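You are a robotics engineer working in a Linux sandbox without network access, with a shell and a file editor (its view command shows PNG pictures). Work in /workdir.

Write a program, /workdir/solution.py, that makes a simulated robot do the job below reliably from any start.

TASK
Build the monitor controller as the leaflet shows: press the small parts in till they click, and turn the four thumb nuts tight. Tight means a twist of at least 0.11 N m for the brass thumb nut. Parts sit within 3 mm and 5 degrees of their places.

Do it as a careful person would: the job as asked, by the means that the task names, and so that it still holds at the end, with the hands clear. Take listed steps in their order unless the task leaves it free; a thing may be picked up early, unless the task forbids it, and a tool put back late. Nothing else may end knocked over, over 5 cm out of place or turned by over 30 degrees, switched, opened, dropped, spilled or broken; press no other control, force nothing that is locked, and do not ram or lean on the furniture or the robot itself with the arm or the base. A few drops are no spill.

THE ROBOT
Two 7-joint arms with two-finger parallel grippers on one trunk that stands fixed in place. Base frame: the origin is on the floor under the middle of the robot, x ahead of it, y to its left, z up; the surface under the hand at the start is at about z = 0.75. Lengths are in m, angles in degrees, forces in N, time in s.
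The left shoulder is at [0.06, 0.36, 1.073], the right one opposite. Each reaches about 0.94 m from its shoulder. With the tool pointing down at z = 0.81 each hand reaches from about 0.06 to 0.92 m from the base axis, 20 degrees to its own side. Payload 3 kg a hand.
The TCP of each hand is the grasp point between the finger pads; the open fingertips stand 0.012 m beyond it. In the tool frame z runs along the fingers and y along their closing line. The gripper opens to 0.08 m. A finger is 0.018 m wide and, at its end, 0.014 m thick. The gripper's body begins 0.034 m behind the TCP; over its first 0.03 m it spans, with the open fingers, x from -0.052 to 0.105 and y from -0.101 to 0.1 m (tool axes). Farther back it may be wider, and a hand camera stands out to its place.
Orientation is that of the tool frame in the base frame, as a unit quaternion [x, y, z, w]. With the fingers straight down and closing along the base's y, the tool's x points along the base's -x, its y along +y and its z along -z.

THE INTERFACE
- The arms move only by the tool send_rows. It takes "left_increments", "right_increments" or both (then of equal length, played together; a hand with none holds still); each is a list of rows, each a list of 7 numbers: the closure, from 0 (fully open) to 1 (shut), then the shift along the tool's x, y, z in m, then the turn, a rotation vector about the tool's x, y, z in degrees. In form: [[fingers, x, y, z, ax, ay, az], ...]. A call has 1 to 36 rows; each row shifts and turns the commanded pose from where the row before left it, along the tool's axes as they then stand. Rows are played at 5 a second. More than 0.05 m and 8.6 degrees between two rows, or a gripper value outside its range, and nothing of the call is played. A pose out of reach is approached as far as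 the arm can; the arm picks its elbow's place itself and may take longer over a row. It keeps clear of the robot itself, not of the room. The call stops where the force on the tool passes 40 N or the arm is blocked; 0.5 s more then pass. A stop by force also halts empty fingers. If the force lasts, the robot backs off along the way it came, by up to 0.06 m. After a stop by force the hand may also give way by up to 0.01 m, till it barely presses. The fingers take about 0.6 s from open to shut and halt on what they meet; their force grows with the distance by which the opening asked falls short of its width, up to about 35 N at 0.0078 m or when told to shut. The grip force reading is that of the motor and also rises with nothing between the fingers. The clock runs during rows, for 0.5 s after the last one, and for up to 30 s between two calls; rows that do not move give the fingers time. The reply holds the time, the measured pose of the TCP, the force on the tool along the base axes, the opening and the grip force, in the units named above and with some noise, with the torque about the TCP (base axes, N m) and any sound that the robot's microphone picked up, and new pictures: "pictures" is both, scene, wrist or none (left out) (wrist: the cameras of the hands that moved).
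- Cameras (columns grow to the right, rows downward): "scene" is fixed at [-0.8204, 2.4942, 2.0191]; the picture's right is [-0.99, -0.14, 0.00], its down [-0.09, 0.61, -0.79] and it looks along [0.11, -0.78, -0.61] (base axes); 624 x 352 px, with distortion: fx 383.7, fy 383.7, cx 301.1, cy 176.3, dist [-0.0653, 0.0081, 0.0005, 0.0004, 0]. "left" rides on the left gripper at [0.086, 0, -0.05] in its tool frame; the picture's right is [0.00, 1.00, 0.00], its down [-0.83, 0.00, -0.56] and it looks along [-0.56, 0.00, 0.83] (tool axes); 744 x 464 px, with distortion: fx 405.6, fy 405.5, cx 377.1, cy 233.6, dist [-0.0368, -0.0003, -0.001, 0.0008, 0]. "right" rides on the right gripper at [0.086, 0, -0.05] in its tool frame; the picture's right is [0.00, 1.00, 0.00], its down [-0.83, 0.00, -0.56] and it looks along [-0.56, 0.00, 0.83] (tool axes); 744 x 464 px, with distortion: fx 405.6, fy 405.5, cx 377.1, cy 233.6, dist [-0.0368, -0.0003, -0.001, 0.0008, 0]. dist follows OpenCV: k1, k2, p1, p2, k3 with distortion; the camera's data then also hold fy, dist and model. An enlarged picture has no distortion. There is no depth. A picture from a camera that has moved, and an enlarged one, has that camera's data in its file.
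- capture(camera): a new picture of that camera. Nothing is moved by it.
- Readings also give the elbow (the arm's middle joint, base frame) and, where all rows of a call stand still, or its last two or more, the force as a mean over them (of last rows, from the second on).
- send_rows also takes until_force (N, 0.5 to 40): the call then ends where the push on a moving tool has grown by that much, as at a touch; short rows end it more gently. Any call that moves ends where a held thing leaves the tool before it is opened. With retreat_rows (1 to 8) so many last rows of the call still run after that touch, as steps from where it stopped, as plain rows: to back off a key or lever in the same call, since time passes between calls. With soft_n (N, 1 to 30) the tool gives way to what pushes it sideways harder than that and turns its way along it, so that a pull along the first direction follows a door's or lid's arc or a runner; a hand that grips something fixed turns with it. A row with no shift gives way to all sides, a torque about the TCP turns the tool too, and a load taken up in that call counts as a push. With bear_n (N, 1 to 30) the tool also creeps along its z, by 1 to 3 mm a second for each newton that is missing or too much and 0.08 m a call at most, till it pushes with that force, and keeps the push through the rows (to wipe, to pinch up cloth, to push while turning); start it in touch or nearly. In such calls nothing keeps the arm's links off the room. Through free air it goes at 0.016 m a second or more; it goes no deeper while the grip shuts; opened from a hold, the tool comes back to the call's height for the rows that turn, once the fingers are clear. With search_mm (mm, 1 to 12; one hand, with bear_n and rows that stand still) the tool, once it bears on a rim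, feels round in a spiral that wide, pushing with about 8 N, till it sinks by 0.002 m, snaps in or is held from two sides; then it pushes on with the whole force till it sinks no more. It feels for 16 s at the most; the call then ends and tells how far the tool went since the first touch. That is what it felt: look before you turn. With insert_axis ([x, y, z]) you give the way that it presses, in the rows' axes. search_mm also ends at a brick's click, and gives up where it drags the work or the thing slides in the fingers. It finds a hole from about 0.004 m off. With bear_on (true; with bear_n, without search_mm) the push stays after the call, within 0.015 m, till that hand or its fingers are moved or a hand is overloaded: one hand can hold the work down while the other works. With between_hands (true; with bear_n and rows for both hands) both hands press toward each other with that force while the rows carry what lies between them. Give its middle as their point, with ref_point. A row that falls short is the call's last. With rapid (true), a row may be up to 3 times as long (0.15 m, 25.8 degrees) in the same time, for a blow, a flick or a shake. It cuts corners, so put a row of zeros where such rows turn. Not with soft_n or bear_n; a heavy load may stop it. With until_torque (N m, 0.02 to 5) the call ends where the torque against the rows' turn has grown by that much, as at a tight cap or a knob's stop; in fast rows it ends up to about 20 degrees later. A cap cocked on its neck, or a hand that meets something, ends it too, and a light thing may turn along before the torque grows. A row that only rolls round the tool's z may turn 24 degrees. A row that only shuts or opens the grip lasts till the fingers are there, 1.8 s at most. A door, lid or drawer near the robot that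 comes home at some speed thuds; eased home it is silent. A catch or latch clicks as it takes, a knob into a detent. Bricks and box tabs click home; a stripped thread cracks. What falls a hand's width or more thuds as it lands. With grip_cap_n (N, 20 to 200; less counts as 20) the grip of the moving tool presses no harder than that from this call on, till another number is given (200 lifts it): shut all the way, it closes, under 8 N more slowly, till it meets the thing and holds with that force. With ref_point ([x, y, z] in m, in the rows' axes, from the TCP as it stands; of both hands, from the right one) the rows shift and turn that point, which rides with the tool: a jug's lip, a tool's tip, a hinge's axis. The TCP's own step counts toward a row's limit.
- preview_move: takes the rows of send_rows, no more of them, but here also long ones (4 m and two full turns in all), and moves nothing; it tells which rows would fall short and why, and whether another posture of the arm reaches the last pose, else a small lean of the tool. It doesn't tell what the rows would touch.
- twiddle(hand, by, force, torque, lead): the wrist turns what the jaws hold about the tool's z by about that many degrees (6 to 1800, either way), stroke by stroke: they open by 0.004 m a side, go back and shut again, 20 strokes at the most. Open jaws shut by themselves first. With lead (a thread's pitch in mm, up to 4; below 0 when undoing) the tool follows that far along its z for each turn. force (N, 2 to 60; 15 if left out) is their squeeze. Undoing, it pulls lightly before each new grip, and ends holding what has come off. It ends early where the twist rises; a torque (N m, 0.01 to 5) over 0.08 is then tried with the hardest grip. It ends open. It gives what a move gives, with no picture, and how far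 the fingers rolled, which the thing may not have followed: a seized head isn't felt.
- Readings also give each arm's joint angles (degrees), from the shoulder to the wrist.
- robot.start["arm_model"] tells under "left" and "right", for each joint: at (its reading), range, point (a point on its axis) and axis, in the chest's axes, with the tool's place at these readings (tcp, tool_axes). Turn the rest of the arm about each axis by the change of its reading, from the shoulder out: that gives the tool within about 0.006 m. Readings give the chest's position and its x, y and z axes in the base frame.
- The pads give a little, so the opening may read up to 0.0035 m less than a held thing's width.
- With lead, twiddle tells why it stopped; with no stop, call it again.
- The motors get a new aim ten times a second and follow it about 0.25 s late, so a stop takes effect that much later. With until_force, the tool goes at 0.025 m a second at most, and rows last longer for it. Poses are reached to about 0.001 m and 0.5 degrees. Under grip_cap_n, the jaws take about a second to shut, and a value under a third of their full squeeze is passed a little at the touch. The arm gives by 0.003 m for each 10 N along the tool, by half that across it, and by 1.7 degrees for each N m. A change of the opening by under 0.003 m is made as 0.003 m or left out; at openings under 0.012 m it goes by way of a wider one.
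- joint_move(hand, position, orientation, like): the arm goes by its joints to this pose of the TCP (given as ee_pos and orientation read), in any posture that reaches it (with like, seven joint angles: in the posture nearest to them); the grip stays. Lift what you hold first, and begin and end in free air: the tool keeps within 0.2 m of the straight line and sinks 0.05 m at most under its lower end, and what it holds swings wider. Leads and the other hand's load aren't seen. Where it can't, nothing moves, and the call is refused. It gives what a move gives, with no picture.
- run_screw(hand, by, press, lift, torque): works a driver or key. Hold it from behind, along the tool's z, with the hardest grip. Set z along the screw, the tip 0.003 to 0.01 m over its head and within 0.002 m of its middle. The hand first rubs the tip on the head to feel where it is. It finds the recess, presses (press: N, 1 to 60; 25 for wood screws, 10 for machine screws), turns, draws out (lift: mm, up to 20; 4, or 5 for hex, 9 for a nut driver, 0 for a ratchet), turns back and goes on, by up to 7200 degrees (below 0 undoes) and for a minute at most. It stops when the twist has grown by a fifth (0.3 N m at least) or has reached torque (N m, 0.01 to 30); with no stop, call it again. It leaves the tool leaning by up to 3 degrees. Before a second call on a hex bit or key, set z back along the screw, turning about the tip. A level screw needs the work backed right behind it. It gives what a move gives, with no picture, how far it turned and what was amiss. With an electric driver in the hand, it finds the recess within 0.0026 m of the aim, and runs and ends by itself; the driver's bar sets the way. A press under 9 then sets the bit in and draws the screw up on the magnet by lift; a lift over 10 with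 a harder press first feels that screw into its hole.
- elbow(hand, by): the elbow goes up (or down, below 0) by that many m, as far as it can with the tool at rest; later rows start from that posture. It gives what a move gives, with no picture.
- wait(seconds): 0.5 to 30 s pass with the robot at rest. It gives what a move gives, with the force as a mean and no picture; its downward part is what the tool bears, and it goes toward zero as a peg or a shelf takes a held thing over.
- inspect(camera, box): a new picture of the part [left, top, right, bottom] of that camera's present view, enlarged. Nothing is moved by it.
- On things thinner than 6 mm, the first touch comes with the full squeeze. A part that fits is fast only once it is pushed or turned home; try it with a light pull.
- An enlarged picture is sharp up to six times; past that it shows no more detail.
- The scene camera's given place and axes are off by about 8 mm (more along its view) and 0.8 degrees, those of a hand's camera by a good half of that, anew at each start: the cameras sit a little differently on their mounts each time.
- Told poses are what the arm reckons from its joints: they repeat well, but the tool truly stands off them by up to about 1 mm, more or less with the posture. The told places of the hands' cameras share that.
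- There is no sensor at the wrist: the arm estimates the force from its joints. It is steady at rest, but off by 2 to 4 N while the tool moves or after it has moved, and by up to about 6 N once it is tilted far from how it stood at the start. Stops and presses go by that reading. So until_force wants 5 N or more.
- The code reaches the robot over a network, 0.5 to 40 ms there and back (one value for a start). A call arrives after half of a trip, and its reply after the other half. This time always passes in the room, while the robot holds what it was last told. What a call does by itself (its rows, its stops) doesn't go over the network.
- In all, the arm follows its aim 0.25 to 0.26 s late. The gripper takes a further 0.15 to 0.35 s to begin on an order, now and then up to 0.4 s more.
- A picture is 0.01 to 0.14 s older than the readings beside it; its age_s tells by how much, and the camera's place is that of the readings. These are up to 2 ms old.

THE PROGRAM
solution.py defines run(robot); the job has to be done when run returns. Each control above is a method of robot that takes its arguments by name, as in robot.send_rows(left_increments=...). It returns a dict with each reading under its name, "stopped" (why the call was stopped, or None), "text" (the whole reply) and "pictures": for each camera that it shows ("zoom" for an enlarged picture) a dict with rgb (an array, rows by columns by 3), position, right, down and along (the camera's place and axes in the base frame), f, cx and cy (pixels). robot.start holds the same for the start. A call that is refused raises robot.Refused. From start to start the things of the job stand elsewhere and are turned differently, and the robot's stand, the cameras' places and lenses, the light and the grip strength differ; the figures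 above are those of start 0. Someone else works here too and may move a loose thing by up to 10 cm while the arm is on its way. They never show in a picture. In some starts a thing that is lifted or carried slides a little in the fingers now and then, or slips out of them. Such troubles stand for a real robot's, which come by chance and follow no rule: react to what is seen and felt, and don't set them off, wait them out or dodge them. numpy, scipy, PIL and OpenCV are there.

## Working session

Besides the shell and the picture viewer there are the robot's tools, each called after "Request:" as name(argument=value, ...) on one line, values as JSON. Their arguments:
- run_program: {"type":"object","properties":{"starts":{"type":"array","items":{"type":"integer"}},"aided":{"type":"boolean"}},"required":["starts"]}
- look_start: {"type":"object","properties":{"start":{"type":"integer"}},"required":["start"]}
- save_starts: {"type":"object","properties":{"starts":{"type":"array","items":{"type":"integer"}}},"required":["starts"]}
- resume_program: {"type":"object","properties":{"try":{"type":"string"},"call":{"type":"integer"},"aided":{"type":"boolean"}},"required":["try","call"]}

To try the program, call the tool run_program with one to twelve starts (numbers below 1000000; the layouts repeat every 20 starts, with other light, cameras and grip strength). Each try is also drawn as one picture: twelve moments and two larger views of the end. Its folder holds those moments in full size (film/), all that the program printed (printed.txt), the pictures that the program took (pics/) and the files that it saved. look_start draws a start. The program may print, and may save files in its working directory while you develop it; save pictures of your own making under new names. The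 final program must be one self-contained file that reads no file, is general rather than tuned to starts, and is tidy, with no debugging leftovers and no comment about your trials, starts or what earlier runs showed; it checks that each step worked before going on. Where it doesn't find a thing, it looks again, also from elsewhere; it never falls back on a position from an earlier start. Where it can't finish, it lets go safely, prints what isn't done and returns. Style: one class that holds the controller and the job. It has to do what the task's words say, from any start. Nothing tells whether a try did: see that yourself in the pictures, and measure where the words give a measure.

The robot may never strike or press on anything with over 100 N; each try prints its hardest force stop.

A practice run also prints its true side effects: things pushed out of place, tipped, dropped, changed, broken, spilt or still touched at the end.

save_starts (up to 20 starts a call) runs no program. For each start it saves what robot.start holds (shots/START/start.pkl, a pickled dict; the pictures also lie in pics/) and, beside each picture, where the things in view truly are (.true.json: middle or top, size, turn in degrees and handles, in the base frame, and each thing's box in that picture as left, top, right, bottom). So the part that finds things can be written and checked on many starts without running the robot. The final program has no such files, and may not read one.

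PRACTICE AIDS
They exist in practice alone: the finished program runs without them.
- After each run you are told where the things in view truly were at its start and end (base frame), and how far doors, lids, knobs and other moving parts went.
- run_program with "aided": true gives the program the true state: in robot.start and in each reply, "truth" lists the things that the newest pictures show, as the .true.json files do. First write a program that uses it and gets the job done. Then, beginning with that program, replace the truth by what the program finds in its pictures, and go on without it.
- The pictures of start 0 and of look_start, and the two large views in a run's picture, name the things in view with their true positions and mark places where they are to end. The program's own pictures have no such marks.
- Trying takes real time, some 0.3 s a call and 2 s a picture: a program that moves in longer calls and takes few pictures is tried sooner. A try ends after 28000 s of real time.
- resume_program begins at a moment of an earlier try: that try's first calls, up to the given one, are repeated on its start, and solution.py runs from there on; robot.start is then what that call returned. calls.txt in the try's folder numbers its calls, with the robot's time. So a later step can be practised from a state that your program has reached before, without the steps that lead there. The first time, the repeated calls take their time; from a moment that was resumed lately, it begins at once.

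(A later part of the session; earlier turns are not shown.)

```bash
cd /workdir; python3 -c "
import json
for s in range(20):
    seen={}
    print('--- start',s)
    for c in ['scene','right','left']:
        d=json.load(open(f'shots/{s}/pics/000_{c}.true.json'))
        for t in d['things']:
            k=(t['name'],tuple(t['centre']))
            if k not in seen:
                seen[k]=1
                print('  ',t['name'],t['centre'],t.get('size'),t.get('yaw'),t.get('tilt'),t.get('foot_top_z'))
"
```

```text
--- start 0
   steel controller base [0.551, -0.01, 0.784] [0.17, 0.084, 0.055] -90.0 0 [0.757, 0.812]
   green controller board [0.428, 0.184, 0.77] [0.14, 0.058, 0.014] 175.0 11 [0.757, 0.784]
   white spacer [0.646, -0.075, 0.771] [0.012, 0.012, 0.028] 124.0 0 [0.757, 0.785]
   clear cover [0.57, 0.205, 0.767] [0.146, 0.058, 0.003] -90.0 0 [0.765, 0.768]
   red firmware module [0.64, -0.268, 0.76] [0.016, 0.006, 0.022] 104.0 90 [0.757, 0.763]
   yellow voltage jumper [0.658, -0.171, 0.761] [0.011, 0.008, 0.022] 18.0 96 [0.756, 0.767]
   brass thumb nut [0.675, -0.294, 0.763] [0.018, 0.018, 0.012] -65.0 0 [0.757, 0.769]
   brass thumb nut [0.589, -0.294, 0.763] [0.018, 0.018, 0.012] 171.0 0 [0.757, 0.769]
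   yellow cloth [0.804, 0.422, 0.772] None None None None
   leaflet [0.838, -0.005, 0.883] [0.42, 0.193, 0.265] -90.0 0 [0.75, 1.015]
   blue kit board [0.551, -0.01, 0.758] [0.64, 0.32, 0.016] -90.0 0 [0.75, 0.766]
--- start 1
   steel controller base [0.673, 0.005, 0.784] [0.17, 0.084, 0.055] -160.0 0 [0.757, 0.812]
   green controller board [0.552, 0.199, 0.77] [0.14, 0.058, 0.014] 29.0 6 [0.757, 0.783]
   white spacer [0.81, 0.375, 0.764] [0.012, 0.012, 0.028] 125.0 0 [0.75, 0.778]
   white spacer [0.767, 0.442, 0.764] [0.012, 0.012, 0.028] -54.0 0 [0.75, 0.778]
   white spacer [0.769, 0.117, 0.771] [0.012, 0.012, 0.028] -109.0 0 [0.757, 0.785]
   white spacer [0.638, 0.117, 0.771] [0.012, 0.012, 0.028] 130.0 0 [0.757, 0.785]
   clear cover [0.666, 0.26, 0.767] [0.146, 0.058, 0.003] -90.0 0 [0.765, 0.768]
   black heat sink [0.492, 0.049, 0.766] [0.022, 0.022, 0.017] 172.0 0 [0.757, 0.774]
   red firmware module [0.636, -0.135, 0.76] [0.016, 0.006, 0.022] -121.0 90 [0.757, 0.763]
   blue audio module [0.758, -0.204, 0.76] [0.021, 0.006, 0.022] 12.0 90 [0.757, 0.763]
   orange fuse [0.498, -0.129, 0.76] [0.02, 0.006, 0.019] -53.0 87 [0.756, 0.763]
   yellow voltage jumper [0.769, -0.125, 0.761] [0.011, 0.008, 0.022] 12.0 96 [0.756, 0.767]
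   brass thumb nut [0.478, -0.02, 0.758] [0.018, 0.018, 0.012] 91.0 90 [0.747, 0.77]
   brass thumb nut [0.51, -0.185, 0.763] [0.018, 0.018, 0.012] 117.0 0 [0.757, 0.769]
   brass thumb nut [0.578, -0.145, 0.763] [0.018, 0.018, 0.012] 117.0 0 [0.757, 0.769]
   brass thumb nut [0.656, -0.243, 0.763] [0.018, 0.018, 0.012] 81.0 0 [0.757, 0.769]
--- start 2
   steel controller base [0.661, 0.007, 0.784] [0.17, 0.084, 0.055] -143.0 0 [0.757, 0.812]
   green controller board [0.501, 0.186, 0.764] [0.14, 0.058, 0.014] 107.0 0 [0.757, 0.771]
   white spacer [0.593, 0.313, 0.771] [0.012, 0.012, 0.028] -121.0 0 [0.757, 0.785]
   white spacer [0.748, 0.232, 0.771] [0.012, 0.012, 0.028] -90.0 0 [0.757, 0.785]
   white spacer [0.524, 0.082, 0.771] [0.012, 0.012, 0.028] 180.0 0 [0.757, 0.785]
   white spacer [0.718, 0.143, 0.771] [0.012, 0.012, 0.028] -156.0 0 [0.757, 0.785]
   clear cover [0.666, 0.21, 0.767] [0.146, 0.058, 0.003] -90.0 0 [0.765, 0.768]
   black heat sink [0.637, -0.113, 0.766] [0.022, 0.022, 0.017] 166.0 0 [0.757, 0.774]
   red firmware module [0.612, -0.279, 0.76] [0.016, 0.006, 0.022] 124.0 90 [0.757, 0.763]
   blue audio module [0.721, -0.179, 0.76] [0.021, 0.006, 0.022] 155.0 90 [0.757, 0.763]
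   yellow voltage jumper [0.768, -0.188, 0.761] [0.011, 0.008, 0.022] 81.0 96 [0.756, 0.767]
   brass thumb nut [0.668, -0.246, 0.763] [0.018, 0.018, 0.012] 0.0 0 [0.757, 0.769]
   brass thumb nut [0.582, -0.19, 0.763] [0.018, 0.018, 0.012] -166.0 0 [0.757, 0.769]
   blue kit board [0.648, -0.005, 0.758] [0.64, 0.32, 0.016] -90.0 0 [0.75, 0.766]
   leaflet [0.94, -0.001, 0.883] [0.42, 0.193, 0.265] -87.0 0 [0.75, 1.015]
--- start 3
   steel controller base [0.592, 0.122, 0.784] [0.17, 0.084, 0.055] 126.0 0 [0.757, 0.812]
   green controller board [0.534, 0.33, 0.771] [0.14, 0.058, 0.014] -17.0 14 [0.757, 0.785]
   white spacer [0.654, 0.455, 0.764] [0.012, 0.012, 0.028] 127.0 0 [0.75, 0.778]
   white spacer [0.736, 0.483, 0.764] [0.012, 0.012, 0.028] 59.0 0 [0.75, 0.778]
   white spacer [0.661, -0.051, 0.771] [0.012, 0.012, 0.028] 134.0 0 [0.757, 0.785]
   white spacer [0.734, 0.214, 0.771] [0.012, 0.012, 0.028] 21.0 0 [0.757, 0.785]
   clear cover [0.657, 0.307, 0.767] [0.146, 0.058, 0.003] -89.0 0 [0.765, 0.768]
   red firmware module [0.586, -0.154, 0.76] [0.016, 0.006, 0.022] 7.0 90 [0.757, 0.763]
   blue audio module [0.614, -0.191, 0.76] [0.021, 0.006, 0.022] -83.0 90 [0.757, 0.763]
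   orange fuse [0.813, 0.041, 0.756] [0.02, 0.006, 0.019] -102.0 63 [0.748, 0.764]
   yellow voltage jumper [0.695, -0.148, 0.761] [0.011, 0.008, 0.022] 81.0 96 [0.756, 0.767]
   brass thumb nut [0.797, 0.125, 0.763] [0.018, 0.018, 0.012] -176.0 0 [0.757, 0.769]
   brass thumb nut [0.579, -0.081, 0.763] [0.018, 0.018, 0.012] 59.0 0 [0.757, 0.769]
   brass thumb nut [0.76, -0.152, 0.763] [0.018, 0.018, 0.012] -114.0 0 [0.757, 0.769]
   brass thumb nut [0.664, -0.136, 0.763] [0.018, 0.018, 0.012] -106.0 0 [0.757, 0.769]
   blue kit board [0.643, 0.092, 0.758] [0.64, 0.32, 0.016] -89.0 0 [0.75, 0.766]
--- start 4
   steel controller base [0.698, -0.055, 0.784] [0.17, 0.084, 0.055] -90.0 0 [0.757, 0.812]
   green controller board [0.564, 0.036, 0.764] [0.14, 0.058, 0.014] -68.0 0 [0.757, 0.771]
   white spacer [0.784, 0.312, 0.764] [0.012, 0.012, 0.028] 116.0 0 [0.75, 0.778]
   white spacer [0.717, 0.338, 0.764] [0.012, 0.012, 0.028] 157.0 0 [0.75, 0.778]
   white spacer [0.871, 0.115, 0.764] [0.012, 0.012, 0.028] -6.0 0 [0.75, 0.778]
   white spacer [0.781, -0.092, 0.771] [0.012, 0.012, 0.028] 37.0 0 [0.757, 0.785]
   clear cover [0.716, 0.16, 0.767] [0.146, 0.058, 0.003] -90.0 0 [0.765, 0.768]
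   black heat sink [0.865, -0.247, 0.763] [0.022, 0.022, 0.017] 3.0 31 [0.75, 0.776]
   red firmware module [0.788, -0.274, 0.76] [0.016, 0.006, 0.022] -24.0 90 [0.757, 0.763]
   blue audio module [0.662, -0.367, 0.76] [0.021, 0.006, 0.022] 106.0 90 [0.757, 0.763]
   orange fuse [0.763, -0.13, 0.76] [0.02, 0.006, 0.019] -98.0 87 [0.756, 0.763]
   yellow voltage jumper [0.642, -0.274, 0.761] [0.011, 0.008, 0.022] -34.0 96 [0.756, 0.767]
   brass thumb nut [0.828, -0.123, 0.763] [0.018, 0.018, 0.012] -13.0 0 [0.757, 0.769]
   brass thumb nut [0.728, -0.339, 0.763] [0.018, 0.018, 0.012] -103.0 0 [0.757, 0.769]
   brass thumb nut [0.641, -0.233, 0.763] [0.018, 0.018, 0.012] -10.0 0 [0.757, 0.769]
   brass thumb nut [0.816, -0.323, 0.763] [0.018, 0.018, 0.012] -37.0 0 [0.757, 0.769]
--- start 5
   steel controller base [0.569, 0.055, 0.784] [0.17, 0.084, 0.055] 47.0 0 [0.757, 0.812]
   green controller board [0.513, 0.26, 0.772] [0.14, 0.058, 0.014] -90.0 0 [0.765, 0.779]
   white spacer [0.66, 0.405, 0.764] [0.012, 0.012, 0.028] 140.0 0 [0.75, 0.778]
   white spacer [0.666, 0.326, 0.771] [0.012, 0.012, 0.028] 144.0 0 [0.757, 0.785]
   white spacer [0.552, -0.062, 0.771] [0.012, 0.012, 0.028] 157.0 0 [0.757, 0.785]
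   white spacer [0.703, 0.158, 0.771] [0.012, 0.012, 0.028] -76.0 0 [0.757, 0.785]
   clear cover [0.616, 0.26, 0.767] [0.146, 0.058, 0.003] -90.0 0 [0.765, 0.768]
   black heat sink [0.729, 0.105, 0.766] [0.022, 0.022, 0.017] -168.0 0 [0.757, 0.774]
   red firmware module [0.559, -0.221, 0.76] [0.016, 0.006, 0.022] -41.0 90 [0.757, 0.763]
   blue audio module [0.545, -0.114, 0.76] [0.021, 0.006, 0.022] 56.0 90 [0.757, 0.763]
   yellow voltage jumper [0.703, -0.228, 0.761] [0.011, 0.008, 0.022] -75.0 96 [0.756, 0.767]
   brass thumb nut [0.713, -0.082, 0.763] [0.018, 0.018, 0.012] -136.0 0 [0.757, 0.769]
   brass thumb nut [0.733, -0.179, 0.763] [0.018, 0.018, 0.012] -45.0 0 [0.757, 0.769]
   brass thumb nut [0.735, -0.23, 0.763] [0.018, 0.018, 0.012] -113.0 0 [0.757, 0.769]
   brass thumb nut [0.634, -0.178, 0.763] [0.018, 0.018, 0.012] -168.0 0 [0.757, 0.769]
   blue kit board [0.598, 0.045, 0.758] [0.64, 0.32, 0.016] -90.0 0 [0.75, 0.766]
--- start 6
   steel controller base [0.577, 0.132, 0.784] [0.17, 0.084, 0.055] -46.0 0 [0.757, 0.812]
   green controller board [0.513, 0.31, 0.772] [0.14, 0.058, 0.014] -90.0 0 [0.765, 0.779]
   white spacer [0.66, 0.411, 0.771] [0.012, 0.012, 0.028] 42.0 0 [0.757, 0.785]
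   white spacer [0.564, 0.405, 0.771] [0.012, 0.012, 0.028] -158.0 0 [0.757, 0.785]
   white spacer [0.734, 0.106, 0.771] [0.012, 0.012, 0.028] 146.0 0 [0.757, 0.785]
   white spacer [0.699, 0.195, 0.771] [0.012, 0.012, 0.028] 8.0 0 [0.757, 0.785]
   clear cover [0.616, 0.31, 0.767] [0.146, 0.058, 0.003] -90.0 0 [0.765, 0.768]
   red firmware module [0.562, -0.21, 0.76] [0.016, 0.006, 0.022] 116.0 90 [0.757, 0.763]
   blue audio module [0.584, -0.152, 0.76] [0.021, 0.006, 0.022] -174.0 90 [0.757, 0.763]
   orange fuse [0.645, 0.023, 0.76] [0.02, 0.006, 0.019] 25.0 87 [0.756, 0.763]
   yellow voltage jumper [0.639, -0.236, 0.755] [0.011, 0.008, 0.022] -175.0 86 [0.749, 0.761]
   brass thumb nut [0.417, 0.038, 0.756] [0.018, 0.018, 0.012] 57.0 0 [0.75, 0.762]
   brass thumb nut [0.712, -0.213, 0.763] [0.018, 0.018, 0.012] -130.0 0 [0.757, 0.769]
   brass thumb nut [0.738, -0.117, 0.763] [0.018, 0.018, 0.012] 107.0 0 [0.757, 0.769]
   brass thumb nut [0.626, -0.087, 0.763] [0.018, 0.018, 0.012] -106.0 0 [0.757, 0.769]
   blue kit board [0.598, 0.095, 0.758] [0.64, 0.32, 0.016] -90.0 0 [0.75, 0.766]
--- start 7
   steel controller base [0.599, -0.001, 0.784] [0.17, 0.084, 0.055] -90.0 0 [0.757, 0.812]
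   green controller board [0.481, 0.002, 0.764] [0.14, 0.058, 0.014] -115.0 0 [0.757, 0.771]
   white spacer [0.619, 0.417, 0.764] [0.012, 0.012, 0.028] -129.0 0 [0.75, 0.778]
   white spacer [0.566, 0.426, 0.764] [0.012, 0.012, 0.028] -112.0 0 [0.75, 0.778]
   white spacer [0.746, 0.258, 0.771] [0.012, 0.012, 0.028] 70.0 0 [0.757, 0.785]
   white spacer [0.658, 0.138, 0.771] [0.012, 0.012, 0.028] 43.0 0 [0.757, 0.785]
   clear cover [0.616, 0.26, 0.767] [0.146, 0.058, 0.003] -90.0 0 [0.765, 0.768]
   black heat sink [0.486, 0.115, 0.766] [0.022, 0.022, 0.017] 43.0 0 [0.757, 0.774]
   blue audio module [0.626, -0.124, 0.76] [0.021, 0.006, 0.022] 161.0 90 [0.757, 0.763]
   orange fuse [0.731, 0.041, 0.76] [0.02, 0.006, 0.019] 43.0 87 [0.756, 0.763]
   brass thumb nut [0.755, -0.154, 0.763] [0.018, 0.018, 0.012] 131.0 0 [0.757, 0.769]
   brass thumb nut [0.535, -0.199, 0.763] [0.018, 0.018, 0.012] 12.0 0 [0.757, 0.769]
   brass thumb nut [0.643, -0.195, 0.763] [0.018, 0.018, 0.012] -15.0 0 [0.757, 0.769]
   brass thumb nut [0.69, -0.266, 0.763] [0.018, 0.018, 0.012] -117.0 0 [0.757, 0.769]
   blue kit board [0.598, 0.045, 0.758] [0.64, 0.32, 0.016] -90.0 0 [0.75, 0.766]
--- start 8
   steel controller base [0.565, -0.061, 0.786] [0.17, 0.084, 0.055] 92.0 1 [0.757, 0.815]
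   green controller board [0.416, 0.184, 0.772] [0.14, 0.058, 0.014] 136.0 0 [0.765, 0.779]
   white spacer [0.533, 0.393, 0.764] [0.012, 0.012, 0.028] -34.0 0 [0.75, 0.778]
   white spacer [0.636, 0.247, 0.771] [0.012, 0.012, 0.028] -52.0 0 [0.757, 0.785]
   white spacer [0.471, -0.059, 0.771] [0.012, 0.012, 0.028] -18.0 0 [0.757, 0.785]
   clear cover [0.516, 0.21, 0.767] [0.146, 0.058, 0.003] -90.0 0 [0.765, 0.768]
   yellow voltage jumper [0.485, -0.272, 0.761] [0.011, 0.008, 0.022] 26.0 96 [0.756, 0.767]
   brass thumb nut [0.619, -0.204, 0.763] [0.018, 0.018, 0.012] 167.0 0 [0.757, 0.769]
   brass thumb nut [0.578, -0.199, 0.763] [0.018, 0.018, 0.012] -61.0 0 [0.757, 0.769]
   blue kit board [0.498, -0.005, 0.758] [0.64, 0.32, 0.016] -90.0 0 [0.75, 0.766]
   yellow cloth [0.754, 0.422, 0.772] None None None None
   leaflet [0.785, -0.019, 0.883] [0.42, 0.193, 0.265] -87.0 0 [0.75, 1.015]
--- start 9
   steel controller base [0.701, 0.022, 0.784] [0.17, 0.084, 0.055] -96.0 0 [0.757, 0.812]
   green controller board [0.571, 0.03, 0.764] [0.14, 0.058, 0.014] -72.0 0 [0.757, 0.771]
   white spacer [0.671, 0.375, 0.764] [0.012, 0.012, 0.028] 122.0 0 [0.75, 0.778]
   white spacer [0.692, 0.417, 0.764] [0.012, 0.012, 0.028] -134.0 0 [0.75, 0.778]
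   white spacer [0.845, 0.208, 0.771] [0.012, 0.012, 0.028] 142.0 0 [0.757, 0.785]
   white spacer [0.787, -0.025, 0.771] [0.012, 0.012, 0.028] 61.0 0 [0.757, 0.785]
   clear cover [0.716, 0.21, 0.767] [0.146, 0.058, 0.003] -90.0 0 [0.765, 0.768]
   black heat sink [0.575, -0.098, 0.766] [0.022, 0.022, 0.017] -166.0 0 [0.757, 0.774]
   red firmware module [0.724, -0.244, 0.76] [0.016, 0.006, 0.022] -16.0 90 [0.757, 0.763]
   blue audio module [0.782, -0.243, 0.76] [0.021, 0.006, 0.022] 72.0 90 [0.757, 0.763]
   orange fuse [0.847, -0.116, 0.76] [0.02, 0.006, 0.019] -105.0 87 [0.756, 0.763]
   yellow voltage jumper [0.566, -0.243, 0.761] [0.011, 0.008, 0.022] -149.0 96 [0.756, 0.767]
   brass thumb nut [0.605, 0.153, 0.763] [0.018, 0.018, 0.012] -24.0 0 [0.757, 0.769]
   brass thumb nut [0.564, -0.197, 0.763] [0.018, 0.018, 0.012] -169.0 0 [0.757, 0.769]
   brass thumb nut [0.706, -0.166, 0.763] [0.018, 0.018, 0.012] 170.0 0 [0.757, 0.769]
   brass thumb nut [0.634, -0.303, 0.763] [0.018, 0.018, 0.012] 102.0 0 [0.757, 0.769]
--- start 10
   steel controller base [0.642, 0.127, 0.784] [0.17, 0.084, 0.055] 32.0 0 [0.757, 0.812]
   green controller board [0.579, 0.312, 0.77] [0.14, 0.058, 0.014] -89.0 11 [0.757, 0.782]
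   white spacer [0.664, 0.322, 0.771] [0.012, 0.012, 0.028] -130.0 0 [0.757, 0.785]
   white spacer [0.718, 0.451, 0.764] [0.012, 0.012, 0.028] -145.0 0 [0.75, 0.778]
   white spacer [0.872, 0.203, 0.756] [0.012, 0.012, 0.028] 90.0 90 [0.748, 0.763]
   white spacer [0.773, 0.114, 0.771] [0.012, 0.012, 0.028] 32.0 0 [0.757, 0.785]
   clear cover [0.716, 0.31, 0.767] [0.146, 0.058, 0.003] -90.0 0 [0.765, 0.768]
   black heat sink [0.515, -0.101, 0.759] [0.022, 0.022, 0.017] 68.0 0 [0.75, 0.767]
   red firmware module [0.696, -0.068, 0.76] [0.016, 0.006, 0.022] -120.0 90 [0.757, 0.763]
   blue audio module [0.784, -0.091, 0.76] [0.021, 0.006, 0.022] -6.0 90 [0.757, 0.763]
   orange fuse [0.823, 0.095, 0.76] [0.02, 0.006, 0.019] 94.0 87 [0.756, 0.763]
   yellow voltage jumper [0.813, -0.112, 0.761] [0.011, 0.008, 0.022] 141.0 96 [0.756, 0.767]
   brass thumb nut [0.843, 0.059, 0.763] [0.018, 0.018, 0.012] 111.0 0 [0.757, 0.769]
   brass thumb nut [0.644, -0.108, 0.763] [0.018, 0.018, 0.012] 53.0 0 [0.757, 0.769]
   brass thumb nut [0.759, -0.174, 0.763] [0.018, 0.018, 0.012] 85.0 0 [0.757, 0.769]
   brass thumb nut [0.665, -0.218, 0.763] [0.018, 0.018, 0.012] -9.0 0 [0.757, 0.769]
--- start 11
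   steel controller base [0.606, 0.064, 0.784] [0.17, 0.084, 0.055] 80.0 0 [0.757, 0.812]
   green controller board [0.466, 0.141, 0.764] [0.14, 0.058, 0.014] -56.0 0 [0.757, 0.771]
   white spacer [0.616, 0.425, 0.764] [0.012, 0.012, 0.028] -176.0 0 [0.75, 0.778]
   white spacer [0.698, 0.378, 0.771] [0.012, 0.012, 0.028] 150.0 0 [0.757, 0.785]
   white spacer [0.748, 0.069, 0.771] [0.012, 0.012, 0.028] -70.0 0 [0.757, 0.785]
   white spacer [0.668, 0.21, 0.771] [0.012, 0.012, 0.028] -109.0 0 [0.757, 0.785]
   clear cover [0.616, 0.31, 0.767] [0.146, 0.058, 0.003] -90.0 0 [0.765, 0.768]
   black heat sink [0.492, 0.02, 0.766] [0.022, 0.022, 0.017] 71.0 0 [0.757, 0.774]
   red firmware module [0.587, -0.192, 0.76] [0.016, 0.006, 0.022] 1.0 90 [0.757, 0.763]
   blue audio module [0.733, -0.145, 0.76] [0.021, 0.006, 0.022] 85.0 90 [0.757, 0.763]
   orange fuse [0.739, -0.007, 0.76] [0.02, 0.006, 0.019] -85.0 87 [0.756, 0.763]
   brass thumb nut [0.712, 0.082, 0.763] [0.018, 0.018, 0.012] -81.0 0 [0.757, 0.769]
   brass thumb nut [0.631, -0.218, 0.763] [0.018, 0.018, 0.012] -113.0 0 [0.757, 0.769]
   brass thumb nut [0.616, -0.119, 0.763] [0.018, 0.018, 0.012] -33.0 0 [0.757, 0.769]
   blue kit board [0.598, 0.095, 0.758] [0.64, 0.32, 0.016] -90.0 0 [0.75, 0.766]
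--- start 12
   steel controller base [0.713, 0.118, 0.784] [0.17, 0.084, 0.055] -167.0 0 [0.757, 0.812]
   green controller board [0.53, 0.251, 0.769] [0.14, 0.058, 0.014] -23.0 9 [0.757, 0.78]
   white spacer [0.621, 0.46, 0.764] [0.012, 0.012, 0.028] 105.0 0 [0.75, 0.778]
   white spacer [0.784, 0.337, 0.771] [0.012, 0.012, 0.028] 134.0 0 [0.757, 0.785]
   white spacer [0.495, 0.125, 0.771] [0.012, 0.012, 0.028] 146.0 0 [0.757, 0.785]
   white spacer [0.633, 0.213, 0.771] [0.012, 0.012, 0.028] 44.0 0 [0.757, 0.785]
   clear cover [0.666, 0.31, 0.767] [0.146, 0.058, 0.003] -90.0 0 [0.765, 0.768]
   black heat sink [0.767, -0.046, 0.766] [0.022, 0.022, 0.017] -166.0 0 [0.757, 0.774]
   red firmware module [0.588, -0.197, 0.76] [0.016, 0.006, 0.022] 154.0 90 [0.757, 0.763]
   blue audio module [0.727, -0.13, 0.76] [0.021, 0.006, 0.022] 42.0 90 [0.757, 0.763]
   orange fuse [0.777, 0.198, 0.76] [0.02, 0.006, 0.019] 169.0 87 [0.756, 0.763]
   yellow voltage jumper [0.758, -0.106, 0.761] [0.011, 0.008, 0.022] -33.0 96 [0.756, 0.767]
   brass thumb nut [0.779, 0.009, 0.763] [0.018, 0.018, 0.012] 155.0 0 [0.757, 0.769]
   brass thumb nut [0.657, -0.132, 0.763] [0.018, 0.018, 0.012] -36.0 0 [0.757, 0.769]
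   brass thumb nut [0.586, -0.15, 0.763] [0.018, 0.018, 0.012] -34.0 0 [0.757, 0.769]
   brass thumb nut [0.654, -0.183, 0.763] [0.018, 0.018, 0.012] -117.0 0 [0.757, 0.769]
--- start 13
   steel controller base [0.669, 0.069, 0.784] [0.17, 0.084, 0.055] -99.0 0 [0.757, 0.812]
   green controller board [0.529, 0.255, 0.77] [0.14, 0.058, 0.014] 58.0 8 [0.754, 0.786]
   white spacer [0.686, 0.41, 0.764] [0.012, 0.012, 0.028] 93.0 0 [0.75, 0.778]
   white spacer [0.635, 0.404, 0.764] [0.012, 0.012, 0.028] -105.0 0 [0.75, 0.778]
   white spacer [0.763, 0.054, 0.771] [0.012, 0.012, 0.028] -103.0 0 [0.757, 0.785]
   white spacer [0.748, 0.19, 0.771] [0.012, 0.012, 0.028] -90.0 0 [0.757, 0.785]
   clear cover [0.666, 0.26, 0.767] [0.146, 0.058, 0.003] -90.0 0 [0.765, 0.768]
   black heat sink [0.497, -0.107, 0.766] [0.022, 0.022, 0.017] -124.0 0 [0.757, 0.774]
   red firmware module [0.68, -0.251, 0.76] [0.016, 0.006, 0.022] 81.0 90 [0.757, 0.763]
   blue audio module [0.539, -0.198, 0.76] [0.021, 0.006, 0.022] -100.0 90 [0.757, 0.763]
   orange fuse [0.555, 0.08, 0.76] [0.02, 0.006, 0.019] 124.0 87 [0.756, 0.763]
   yellow voltage jumper [0.709, -0.233, 0.761] [0.011, 0.008, 0.022] -61.0 96 [0.756, 0.767]
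   brass thumb nut [0.582, 0.127, 0.763] [0.018, 0.018, 0.012] -16.0 0 [0.757, 0.769]
   brass thumb nut [0.61, -0.214, 0.763] [0.018, 0.018, 0.012] 153.0 0 [0.757, 0.769]
   brass thumb nut [0.788, -0.143, 0.763] [0.018, 0.018, 0.012] -29.0 0 [0.757, 0.769]
   brass thumb nut [0.771, -0.229, 0.763] [0.018, 0.018, 0.012] -35.0 0 [0.757, 0.769]
--- start 14
   steel controller base [0.621, 0.025, 0.784] [0.17, 0.084, 0.055] 36.0 0 [0.757, 0.812]
   green controller board [0.446, 0.155, 0.764] [0.14, 0.058, 0.014] 126.0 0 [0.757, 0.771]
   white spacer [0.539, 0.41, 0.764] [0.012, 0.012, 0.028] 90.0 0 [0.75, 0.778]
   white spacer [0.47, 0.35, 0.771] [0.012, 0.012, 0.028] -97.0 0 [0.757, 0.785]
   white spacer [0.688, 0.165, 0.771] [0.012, 0.012, 0.028] 12.0 0 [0.757, 0.785]
   white spacer [0.58, 0.142, 0.771] [0.012, 0.012, 0.028] 45.0 0 [0.757, 0.785]
   clear cover [0.566, 0.26, 0.767] [0.146, 0.058, 0.003] -90.0 0 [0.765, 0.768]
   red firmware module [0.666, -0.256, 0.76] [0.016, 0.006, 0.022] 148.0 90 [0.757, 0.763]
   blue audio module [0.621, -0.205, 0.76] [0.021, 0.006, 0.022] -37.0 90 [0.757, 0.763]
   yellow voltage jumper [0.571, -0.266, 0.761] [0.011, 0.008, 0.022] -42.0 96 [0.756, 0.767]
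   brass thumb nut [0.486, -0.033, 0.763] [0.018, 0.018, 0.012] 121.0 0 [0.757, 0.769]
   brass thumb nut [0.687, -0.12, 0.763] [0.018, 0.018, 0.012] 51.0 0 [0.757, 0.769]
   brass thumb nut [0.574, -0.119, 0.763] [0.018, 0.018, 0.012] -55.0 0 [0.757, 0.769]
   blue kit board [0.548, 0.045, 0.758] [0.64, 0.32, 0.016] -90.0 0 [0.75, 0.766]
   leaflet [0.84, 0.026, 0.883] [0.42, 0.193, 0.265] -90.0 0 [0.75, 1.015]
--- start 15
   steel controller base [0.716, 0.061, 0.784] [0.17, 0.084, 0.055] -35.0 0 [0.757, 0.812]
   green controller board [0.531, 0.268, 0.77] [0.14, 0.058, 0.014] -90.0 12 [0.757, 0.783]
   white spacer [0.655, 0.412, 0.764] [0.012, 0.012, 0.028] -156.0 0 [0.75, 0.778]
   white spacer [0.69, 0.483, 0.764] [0.012, 0.012, 0.028] -133.0 0 [0.75, 0.778]
   white spacer [0.493, 0.098, 0.771] [0.012, 0.012, 0.028] -159.0 0 [0.757, 0.785]
   white spacer [0.748, 0.19, 0.771] [0.012, 0.012, 0.028] -90.0 0 [0.757, 0.785]
   clear cover [0.666, 0.26, 0.767] [0.146, 0.058, 0.003] -90.0 0 [0.765, 0.768]
   black heat sink [0.666, -0.084, 0.766] [0.022, 0.022, 0.017] -66.0 0 [0.757, 0.774]
   red firmware module [0.596, -0.23, 0.76] [0.016, 0.006, 0.022] 34.0 90 [0.757, 0.763]
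   blue audio module [0.699, -0.237, 0.76] [0.021, 0.006, 0.022] -15.0 90 [0.757, 0.763]
   yellow voltage jumper [0.678, -0.197, 0.761] [0.011, 0.008, 0.022] 148.0 96 [0.756, 0.767]
   brass thumb nut [0.539, 0.086, 0.763] [0.018, 0.018, 0.012] 43.0 0 [0.757, 0.769]
   brass thumb nut [0.606, -0.197, 0.763] [0.018, 0.018, 0.012] -136.0 0 [0.757, 0.769]
   brass thumb nut [0.683, -0.143, 0.763] [0.018, 0.018, 0.012] -170.0 0 [0.757, 0.769]
   brass thumb nut [0.782, -0.261, 0.763] [0.018, 0.018, 0.012] -88.0 0 [0.757, 0.769]
   blue kit board [0.648, 0.045, 0.758] [0.64, 0.32, 0.016] -90.0 0 [0.75, 0.766]
--- start 16
   steel controller base [0.762, 0.096, 0.784] [0.17, 0.084, 0.055] 177.0 0 [0.757, 0.812]
   green controller board [0.566, 0.322, 0.768] [0.14, 0.058, 0.014] -59.0 8 [0.753, 0.784]
   white spacer [0.663, 0.319, 0.771] [0.012, 0.012, 0.028] -159.0 0 [0.757, 0.785]
   white spacer [0.676, 0.457, 0.764] [0.012, 0.012, 0.028] 37.0 0 [0.75, 0.778]
   white spacer [0.655, 0.001, 0.771] [0.012, 0.012, 0.028] 170.0 0 [0.757, 0.785]
   white spacer [0.67, 0.203, 0.771] [0.012, 0.012, 0.028] -5.0 0 [0.757, 0.785]
   clear cover [0.716, 0.31, 0.767] [0.146, 0.058, 0.003] -90.0 0 [0.765, 0.768]
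   black heat sink [0.53, 0.207, 0.763] [0.022, 0.022, 0.017] 10.0 25 [0.75, 0.776]
   red firmware module [0.719, -0.107, 0.76] [0.016, 0.006, 0.022] -161.0 90 [0.757, 0.763]
   blue audio module [0.565, -0.125, 0.76] [0.021, 0.006, 0.022] 47.0 90 [0.757, 0.763]
   orange fuse [0.541, -0.055, 0.76] [0.02, 0.006, 0.019] -46.0 87 [0.756, 0.763]
   yellow voltage jumper [0.8, -0.201, 0.761] [0.011, 0.008, 0.022] -159.0 96 [0.756, 0.767]
   brass thumb nut [0.868, -0.009, 0.758] [0.018, 0.018, 0.012] 88.0 90 [0.747, 0.77]
   brass thumb nut [0.771, -0.164, 0.763] [0.018, 0.018, 0.012] -174.0 0 [0.757, 0.769]
   brass thumb nut [0.633, -0.206, 0.763] [0.018, 0.018, 0.012] -119.0 0 [0.757, 0.769]
   brass thumb nut [0.672, -0.187, 0.763] [0.018, 0.018, 0.012] -123.0 0 [0.757, 0.769]
--- start 17
   steel controller base [0.692, 0.013, 0.784] [0.17, 0.084, 0.055] 92.0 0 [0.757, 0.812]
   green controller board [0.495, 0.066, 0.764] [0.14, 0.058, 0.014] -98.0 0 [0.757, 0.771]
   white spacer [0.597, 0.336, 0.771] [0.012, 0.012, 0.028] -117.0 0 [0.757, 0.785]
   white spacer [0.742, 0.276, 0.771] [0.012, 0.012, 0.028] -89.0 0 [0.757, 0.785]
   white spacer [0.797, 0.225, 0.771] [0.012, 0.012, 0.028] -97.0 0 [0.757, 0.785]
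   white spacer [0.594, 0.162, 0.771] [0.012, 0.012, 0.028] -165.0 0 [0.757, 0.785]
   clear cover [0.661, 0.253, 0.767] [0.146, 0.058, 0.003] -89.0 0 [0.765, 0.768]
   black heat sink [0.804, 0.081, 0.766] [0.022, 0.022, 0.017] -27.0 0 [0.757, 0.774]
   red firmware module [0.616, -0.138, 0.76] [0.016, 0.006, 0.022] 127.0 90 [0.757, 0.763]
   blue audio module [0.518, -0.137, 0.76] [0.021, 0.006, 0.022] -49.0 90 [0.757, 0.763]
   orange fuse [0.552, -0.055, 0.76] [0.02, 0.006, 0.019] -27.0 87 [0.756, 0.763]
   yellow voltage jumper [0.605, -0.169, 0.761] [0.011, 0.008, 0.022] -176.0 96 [0.756, 0.767]
   brass thumb nut [0.803, -0.064, 0.763] [0.018, 0.018, 0.012] -115.0 0 [0.757, 0.769]
   brass thumb nut [0.608, -0.246, 0.763] [0.018, 0.018, 0.012] -14.0 0 [0.757, 0.769]
   brass thumb nut [0.563, -0.216, 0.763] [0.018, 0.018, 0.012] -42.0 0 [0.757, 0.769]
   brass thumb nut [0.69, -0.187, 0.763] [0.018, 0.018, 0.012] 14.0 0 [0.757, 0.769]
--- start 18
   steel controller base [0.57, 0.087, 0.784] [0.17, 0.084, 0.055] 87.0 0 [0.757, 0.812]
   green controller board [0.495, 0.299, 0.772] [0.14, 0.058, 0.014] -150.0 8 [0.754, 0.789]
   white spacer [0.728, 0.389, 0.771] [0.012, 0.012, 0.028] -74.0 0 [0.757, 0.785]
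   white spacer [0.643, 0.447, 0.764] [0.012, 0.012, 0.028] -38.0 0 [0.75, 0.778]
   white spacer [0.698, 0.005, 0.771] [0.012, 0.012, 0.028] -8.0 0 [0.757, 0.785]
   white spacer [0.683, 0.12, 0.771] [0.012, 0.012, 0.028] 87.0 0 [0.757, 0.785]
   clear cover [0.621, 0.303, 0.767] [0.146, 0.058, 0.003] -91.0 0 [0.765, 0.768]
   black heat sink [0.728, 0.166, 0.766] [0.022, 0.022, 0.017] 92.0 0 [0.757, 0.774]
   red firmware module [0.698, -0.196, 0.76] [0.016, 0.006, 0.022] 158.0 90 [0.757, 0.763]
   blue audio module [0.606, -0.161, 0.76] [0.021, 0.006, 0.022] 162.0 90 [0.757, 0.763]
   orange fuse [0.741, 0.122, 0.76] [0.02, 0.006, 0.019] -103.0 87 [0.756, 0.763]
   brass thumb nut [0.628, -0.098, 0.763] [0.018, 0.018, 0.012] 139.0 0 [0.757, 0.769]
   brass thumb nut [0.711, -0.117, 0.763] [0.018, 0.018, 0.012] 150.0 0 [0.757, 0.769]
   blue kit board [0.599, 0.088, 0.758] [0.64, 0.32, 0.016] -91.0 0 [0.75, 0.766]
   leaflet [0.888, 0.095, 0.883] [0.42, 0.193, 0.265] -90.0 0 [0.75, 1.015]
--- start 19
   steel controller base [0.622, -0.029, 0.784] [0.17, 0.084, 0.055] -126.0 0 [0.757, 0.812]
   green controller board [0.515, 0.184, 0.768] [0.14, 0.058, 0.014] 111.0 8 [0.754, 0.783]
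   white spacer [0.775, 0.217, 0.771] [0.012, 0.012, 0.028] -170.0 0 [0.757, 0.785]
   white spacer [0.724, 0.229, 0.771] [0.012, 0.012, 0.028] 93.0 0 [0.757, 0.785]
   white spacer [0.803, 0.073, 0.771] [0.012, 0.012, 0.028] -32.0 0 [0.757, 0.785]
   white spacer [0.719, 0.084, 0.771] [0.012, 0.012, 0.028] -179.0 0 [0.757, 0.785]
   clear cover [0.666, 0.21, 0.767] [0.146, 0.058, 0.003] -90.0 0 [0.765, 0.768]
   black heat sink [0.737, -0.082, 0.766] [0.022, 0.022, 0.017] 179.0 0 [0.757, 0.774]
   red firmware module [0.598, -0.312, 0.76] [0.016, 0.006, 0.022] -128.0 90 [0.757, 0.763]
   blue audio module [0.762, -0.259, 0.76] [0.021, 0.006, 0.022] 69.0 90 [0.757, 0.763]
   orange fuse [0.779, -0.07, 0.76] [0.02, 0.006, 0.019] 94.0 87 [0.756, 0.763]
   yellow voltage jumper [0.718, -0.166, 0.761] [0.011, 0.008, 0.022] 64.0 96 [0.756, 0.767]
   brass thumb nut [0.521, -0.22, 0.763] [0.018, 0.018, 0.012] -51.0 0 [0.757, 0.769]
   brass thumb nut [0.639, -0.273, 0.763] [0.018, 0.018, 0.012] -143.0 0 [0.757, 0.769]
   brass thumb nut [0.679, -0.284, 0.763] [0.018, 0.018, 0.012] 140.0 0 [0.757, 0.769]
   blue kit board [0.648, -0.005, 0.758] [0.64, 0.32, 0.016] -90.0 0 [0.75, 0.766]
```

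Request:
look_start(start=1)

```text
t: 0.0
left_ee_pos: [0.5976, 0.2852, 1.0836]
left_orientation: [-0.001, 1.0, 0.0, 0.0]
left_contact_force: [0.0, 0.0, 0.0]
left_wrist_torque: [0.0, 0.0, 0.0]
left_width: 0.0801
left_grip_force: 0.0
left_joint angles: [5.5, -1.3, 2.5, 118.2, 0.1, 63.1, 8.0]
left_elbow: [0.135, 0.3491, 1.3912]
right_ee_pos: [0.4895, -0.1985, 1.0394]
right_orientation: [0.0, 1.0, 0.0, 0.0]
right_contact_force: [0.0, 0.0, 0.0]
right_wrist_torque: [0.0, 0.0, 0.0]
right_width: 0.0801
right_grip_force: 0.1
right_joint angles: [12.9, -13.2, 7.4, 138.2, 2.1, 54.9, 19.1]
right_elbow: [0.0651, -0.3479, 1.399]
chest position: [-0.0001, 0.0001, 1.073]
chest axes: [[1.0, 0.0004, 0.0], [-0.0004, 1.0, 0.0], [0.0, 0.0, 1.0]]
pictures: runs/002_start1/pics/000_scene.png, runs/002_start1/pics/000_right.png, runs/002_start1/pics/000_left.png
```

```bash
cd /workdir; mkdir -p tmp; cat > tmp/mont.py <<'E'
import sys,cv2,numpy as np
def mont(files,out,cols=2,scale=1.0,rot=False):
    ims=[cv2.imread(f) if isinstance(f,str) else f for f in files]
    if rot: ims=[cv2.rotate(i,cv2.ROTATE_180) for i in ims]
    ims=[cv2.resize(i,None,fx=scale,fy=scale,interpolation=cv2.INTER_AREA if scale<1 else cv2.INTER_CUBIC) for i in ims]
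    h=max(i.shape[0] for i in ims);w=max(i.shape[1] for i in ims)
    rows=(len(ims)+cols-1)//cols
    M=np.zeros((rows*h,cols*w,3),np.uint8)
    for k,i in enumerate(ims):
        M[k//cols*h:k//cols*h+i.shape[0],k%cols*w:k%cols*w+i.shape[1]]=i
    cv2.imwrite(out,M)
if __name__=='__main__':
    mont(sys.argv[4:],sys.argv[1],int(sys.argv[2]),float(sys.argv[3]))
E
python3 -c "
import sys; sys.path.insert(0,'tmp')
from mont import mont
fs=[]
for s in [1,2,3,5]:
    fs+=[f'shots/{s}/pics/000_left.png',f'shots/{s}/pics/000_right.png']
mont(fs,'tmp/m.png',2,1.0,True)
"
```

```text
(no output)
```

View /workdir/tmp/m.png

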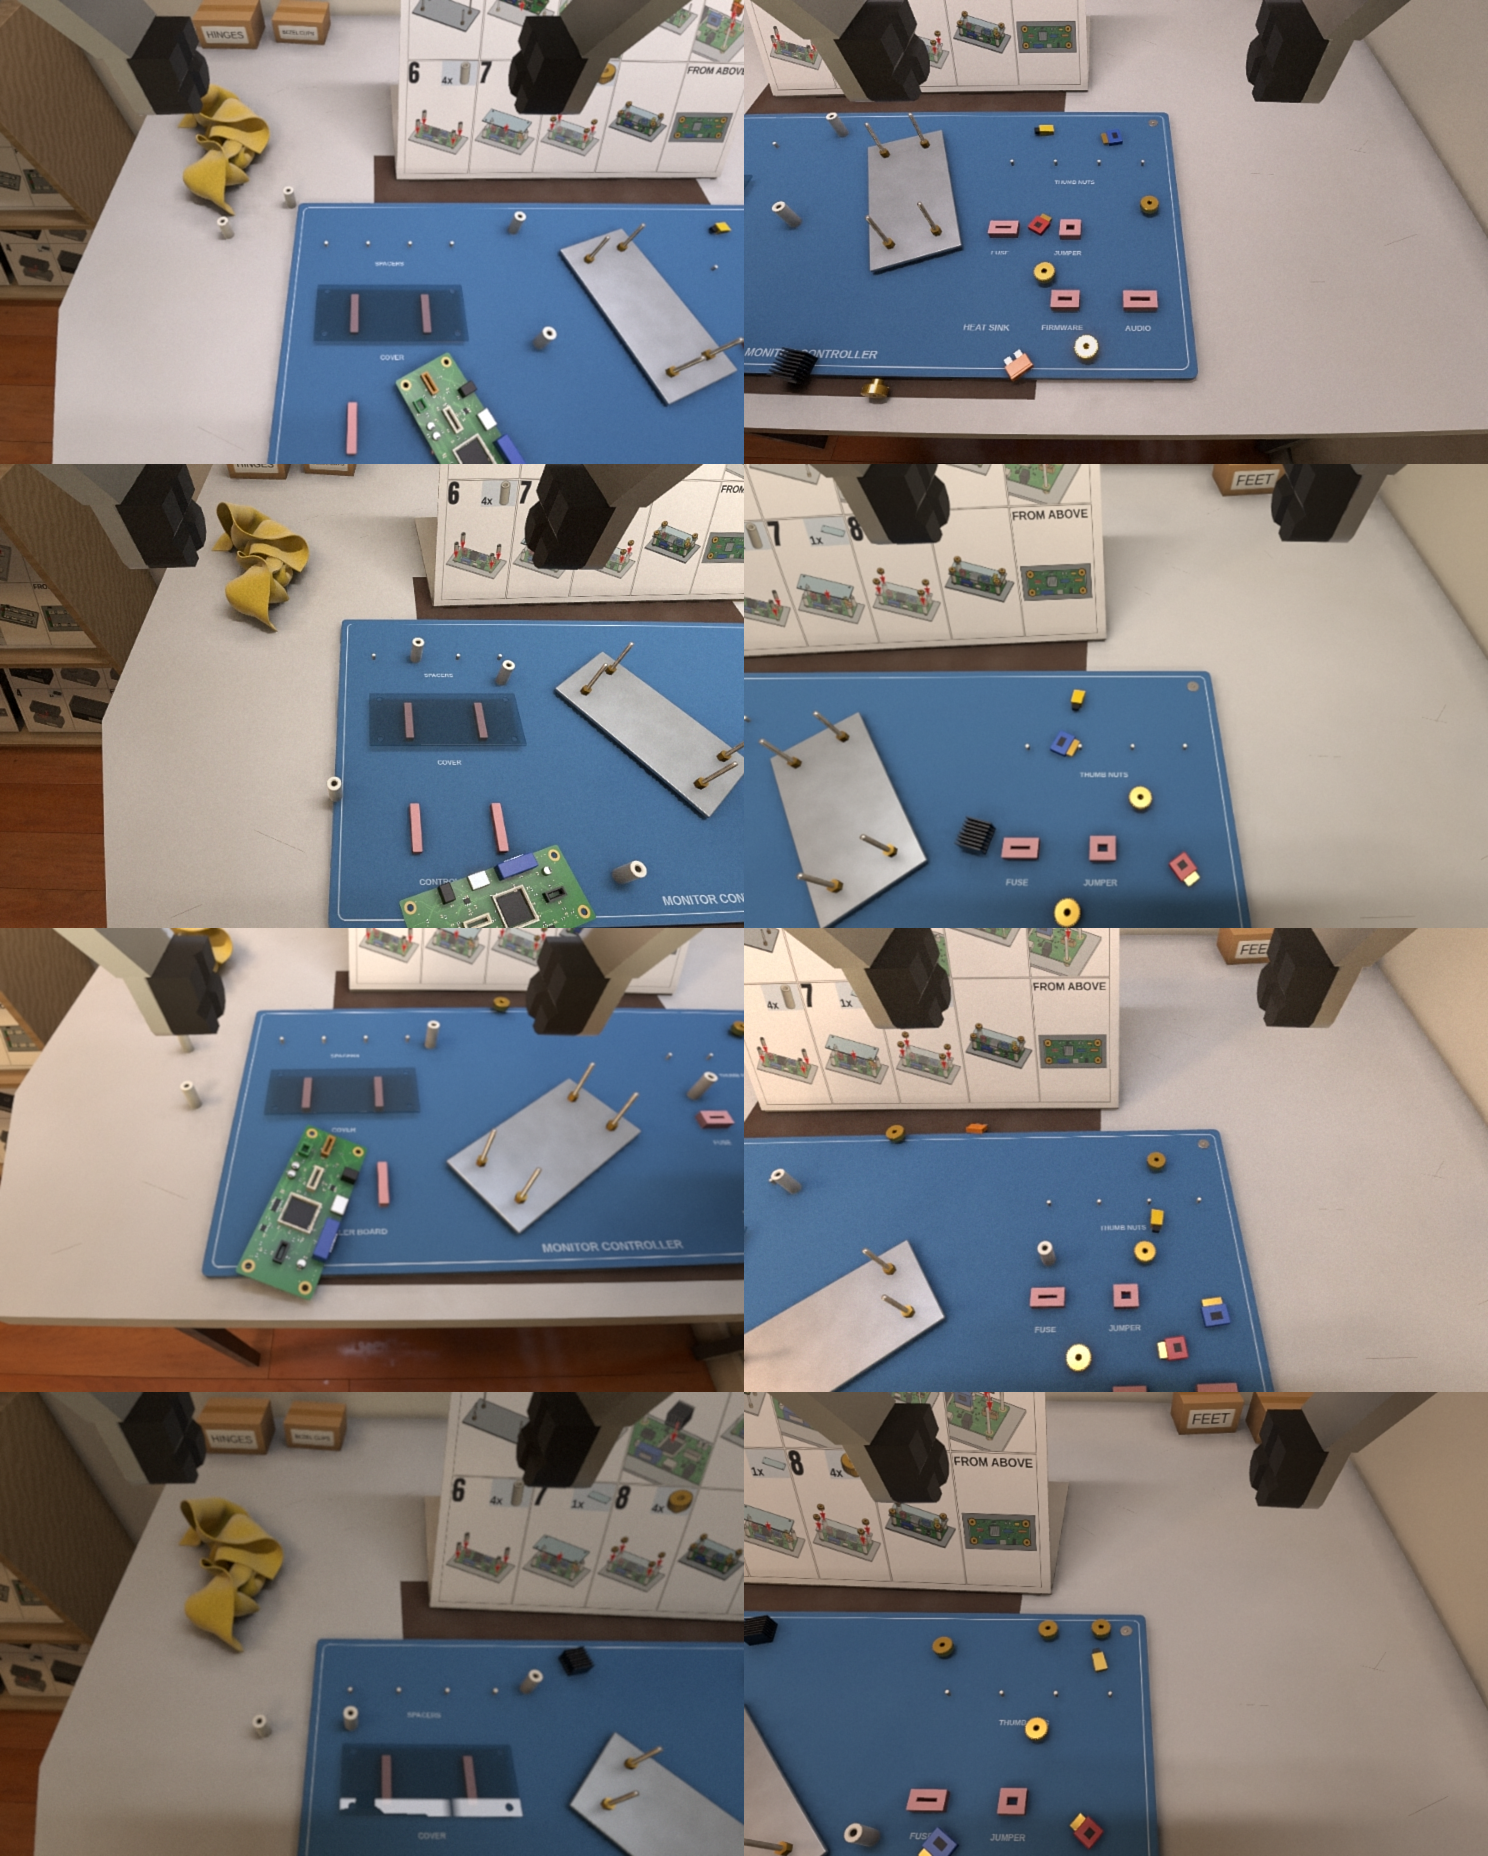

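```bash
cd /workdir; cat > tmp/lib0.py <<'E'
import numpy as np, cv2, pickle
from scipy.spatial.transform import Rotation as Rot
DOWN=np.array([[-1.,0,0],[0,1,0],[0,0,-1]])
def Rz(a): return Rot.from_euler('z',a,degrees=True).as_matrix()
def Ry(a): return Rot.from_euler('y',a,degrees=True).as_matrix()
def Rx(a): return Rot.from_euler('x',a,degrees=True).as_matrix()
CAM=np.array([0.086,0,-0.05]); ALONG=np.array([-0.56,0,0.83]); ALONG/=np.linalg.norm(ALONG)
class B:
    def __init__(s,robot):
        s.r=robot; s.last=robot.start; s.n=0
        s.cmd={h:s.pose(h) for h in('left','right')}
        s.g={'left':0.,'right':0.}
    def pose(s,h):
        return np.array(s.last[h+'_ee_pos']),Rot.from_quat(s.last[h+'_orientation']).as_matrix()
    def rows(s,h,p,R,step=0.04,ang=8,g=None):
        p0,R0=s.cmd[h]
        rv=Rot.from_matrix(R0.T@R).as_rotvec(degrees=True)
        n=max(1,int(np.ceil(max(np.linalg.norm(p-p0)/step,np.linalg.norm(rv)/ang))))
        rows=[];Rc=R0
        for i in range(n):
            rows.append([s.g[h] if g is None else g,*map(float,Rc.T@(p-p0)/n),*map(float,rv/n)])
            Rc=Rc@Rot.from_rotvec(rv/n,degrees=True).as_matrix()
        return rows
    def go(s,h,p,R=None,step=0.04,ang=8,g=None,hold=0,**k):
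        p=np.array(p,float)
        if R is None:R=s.cmd[h][1]
        if g is not None: s.g[h]=g
        rows=s.rows(h,p,R,step,ang)+[[s.g[h],0,0,0,0,0,0]]*hold
        for i in range(0,len(rows),36):
            s.last=s.r.send_rows(**{h+'_increments':rows[i:i+36]},**k)
            if s.last['stopped']:
                print('stopped',s.last['stopped']); s.cmd[h]=s.pose(h); return s.last
        s.cmd[h]=(p,R)
        q,Q=s.pose(h)
        print(h,'err mm',np.round((q-p)*1000,2),np.round(Rot.from_matrix(Q@R.T).as_rotvec(degrees=True),2),s.last[h+'_joint angles'],s.last[h+'_contact_force'],s.last['t'])
        return s.last
    def look(s,h,target,dist,R):
        s.go(h,np.array(target)-R@(CAM+ALONG*dist),R)
    def cap(s,h,name=None,box=None):
        r=s.r.capture(camera=h) if box is None else s.r.inspect(camera=h,box=box)
        p=r['pictures'][h if box is None else 'zoom']
        if name:
            pickle.dump((p,s.pose(h),r.get('truth')),open(name+'.pkl','wb'))
            cv2.imwrite(name+'.png',p['rgb'][::-1,::-1,::-1])
        return r
E
cat tmp/lib0.py > solution.py; cat >> solution.py <<'E'
def run(robot):
    b=B(robot)
    print(robot.start.get('truth'))
    b.go('right',[0.55,-0.35,1.06])
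    b.look('left',[0.838,-0.005,0.90],0.33,Ry(-20)@DOWN)
    r=b.cap('left','leaf')
    print(r['text']); print(r.keys())
    for i in range(3):
        for j in range(2):
            r=b.cap('left',f'leaf{i}{j}',[100+i*180,30+j*190,100+i*180+200,30+j*190+210])
    print(r['text']); print({k:(v if k!='rgb' else v.shape) for k,v in r['pictures']['zoom'].items()})
    b.look('left',[0.5,0.15,0.76],0.33,Ry(34)@DOWN)
    b.cap('left','top1')
    b.look('left',[0.428,0.184,0.77],0.16,Ry(34)@DOWN)
    b.cap('left','top2')
    b.go('left',[0.55,0.35,1.06],DOWN)
    b.look('right',[0.55,-0.15,0.76],0.33,Ry(34)@DOWN)
    b.cap('right','top3')
E
```

```text
(no output)
```

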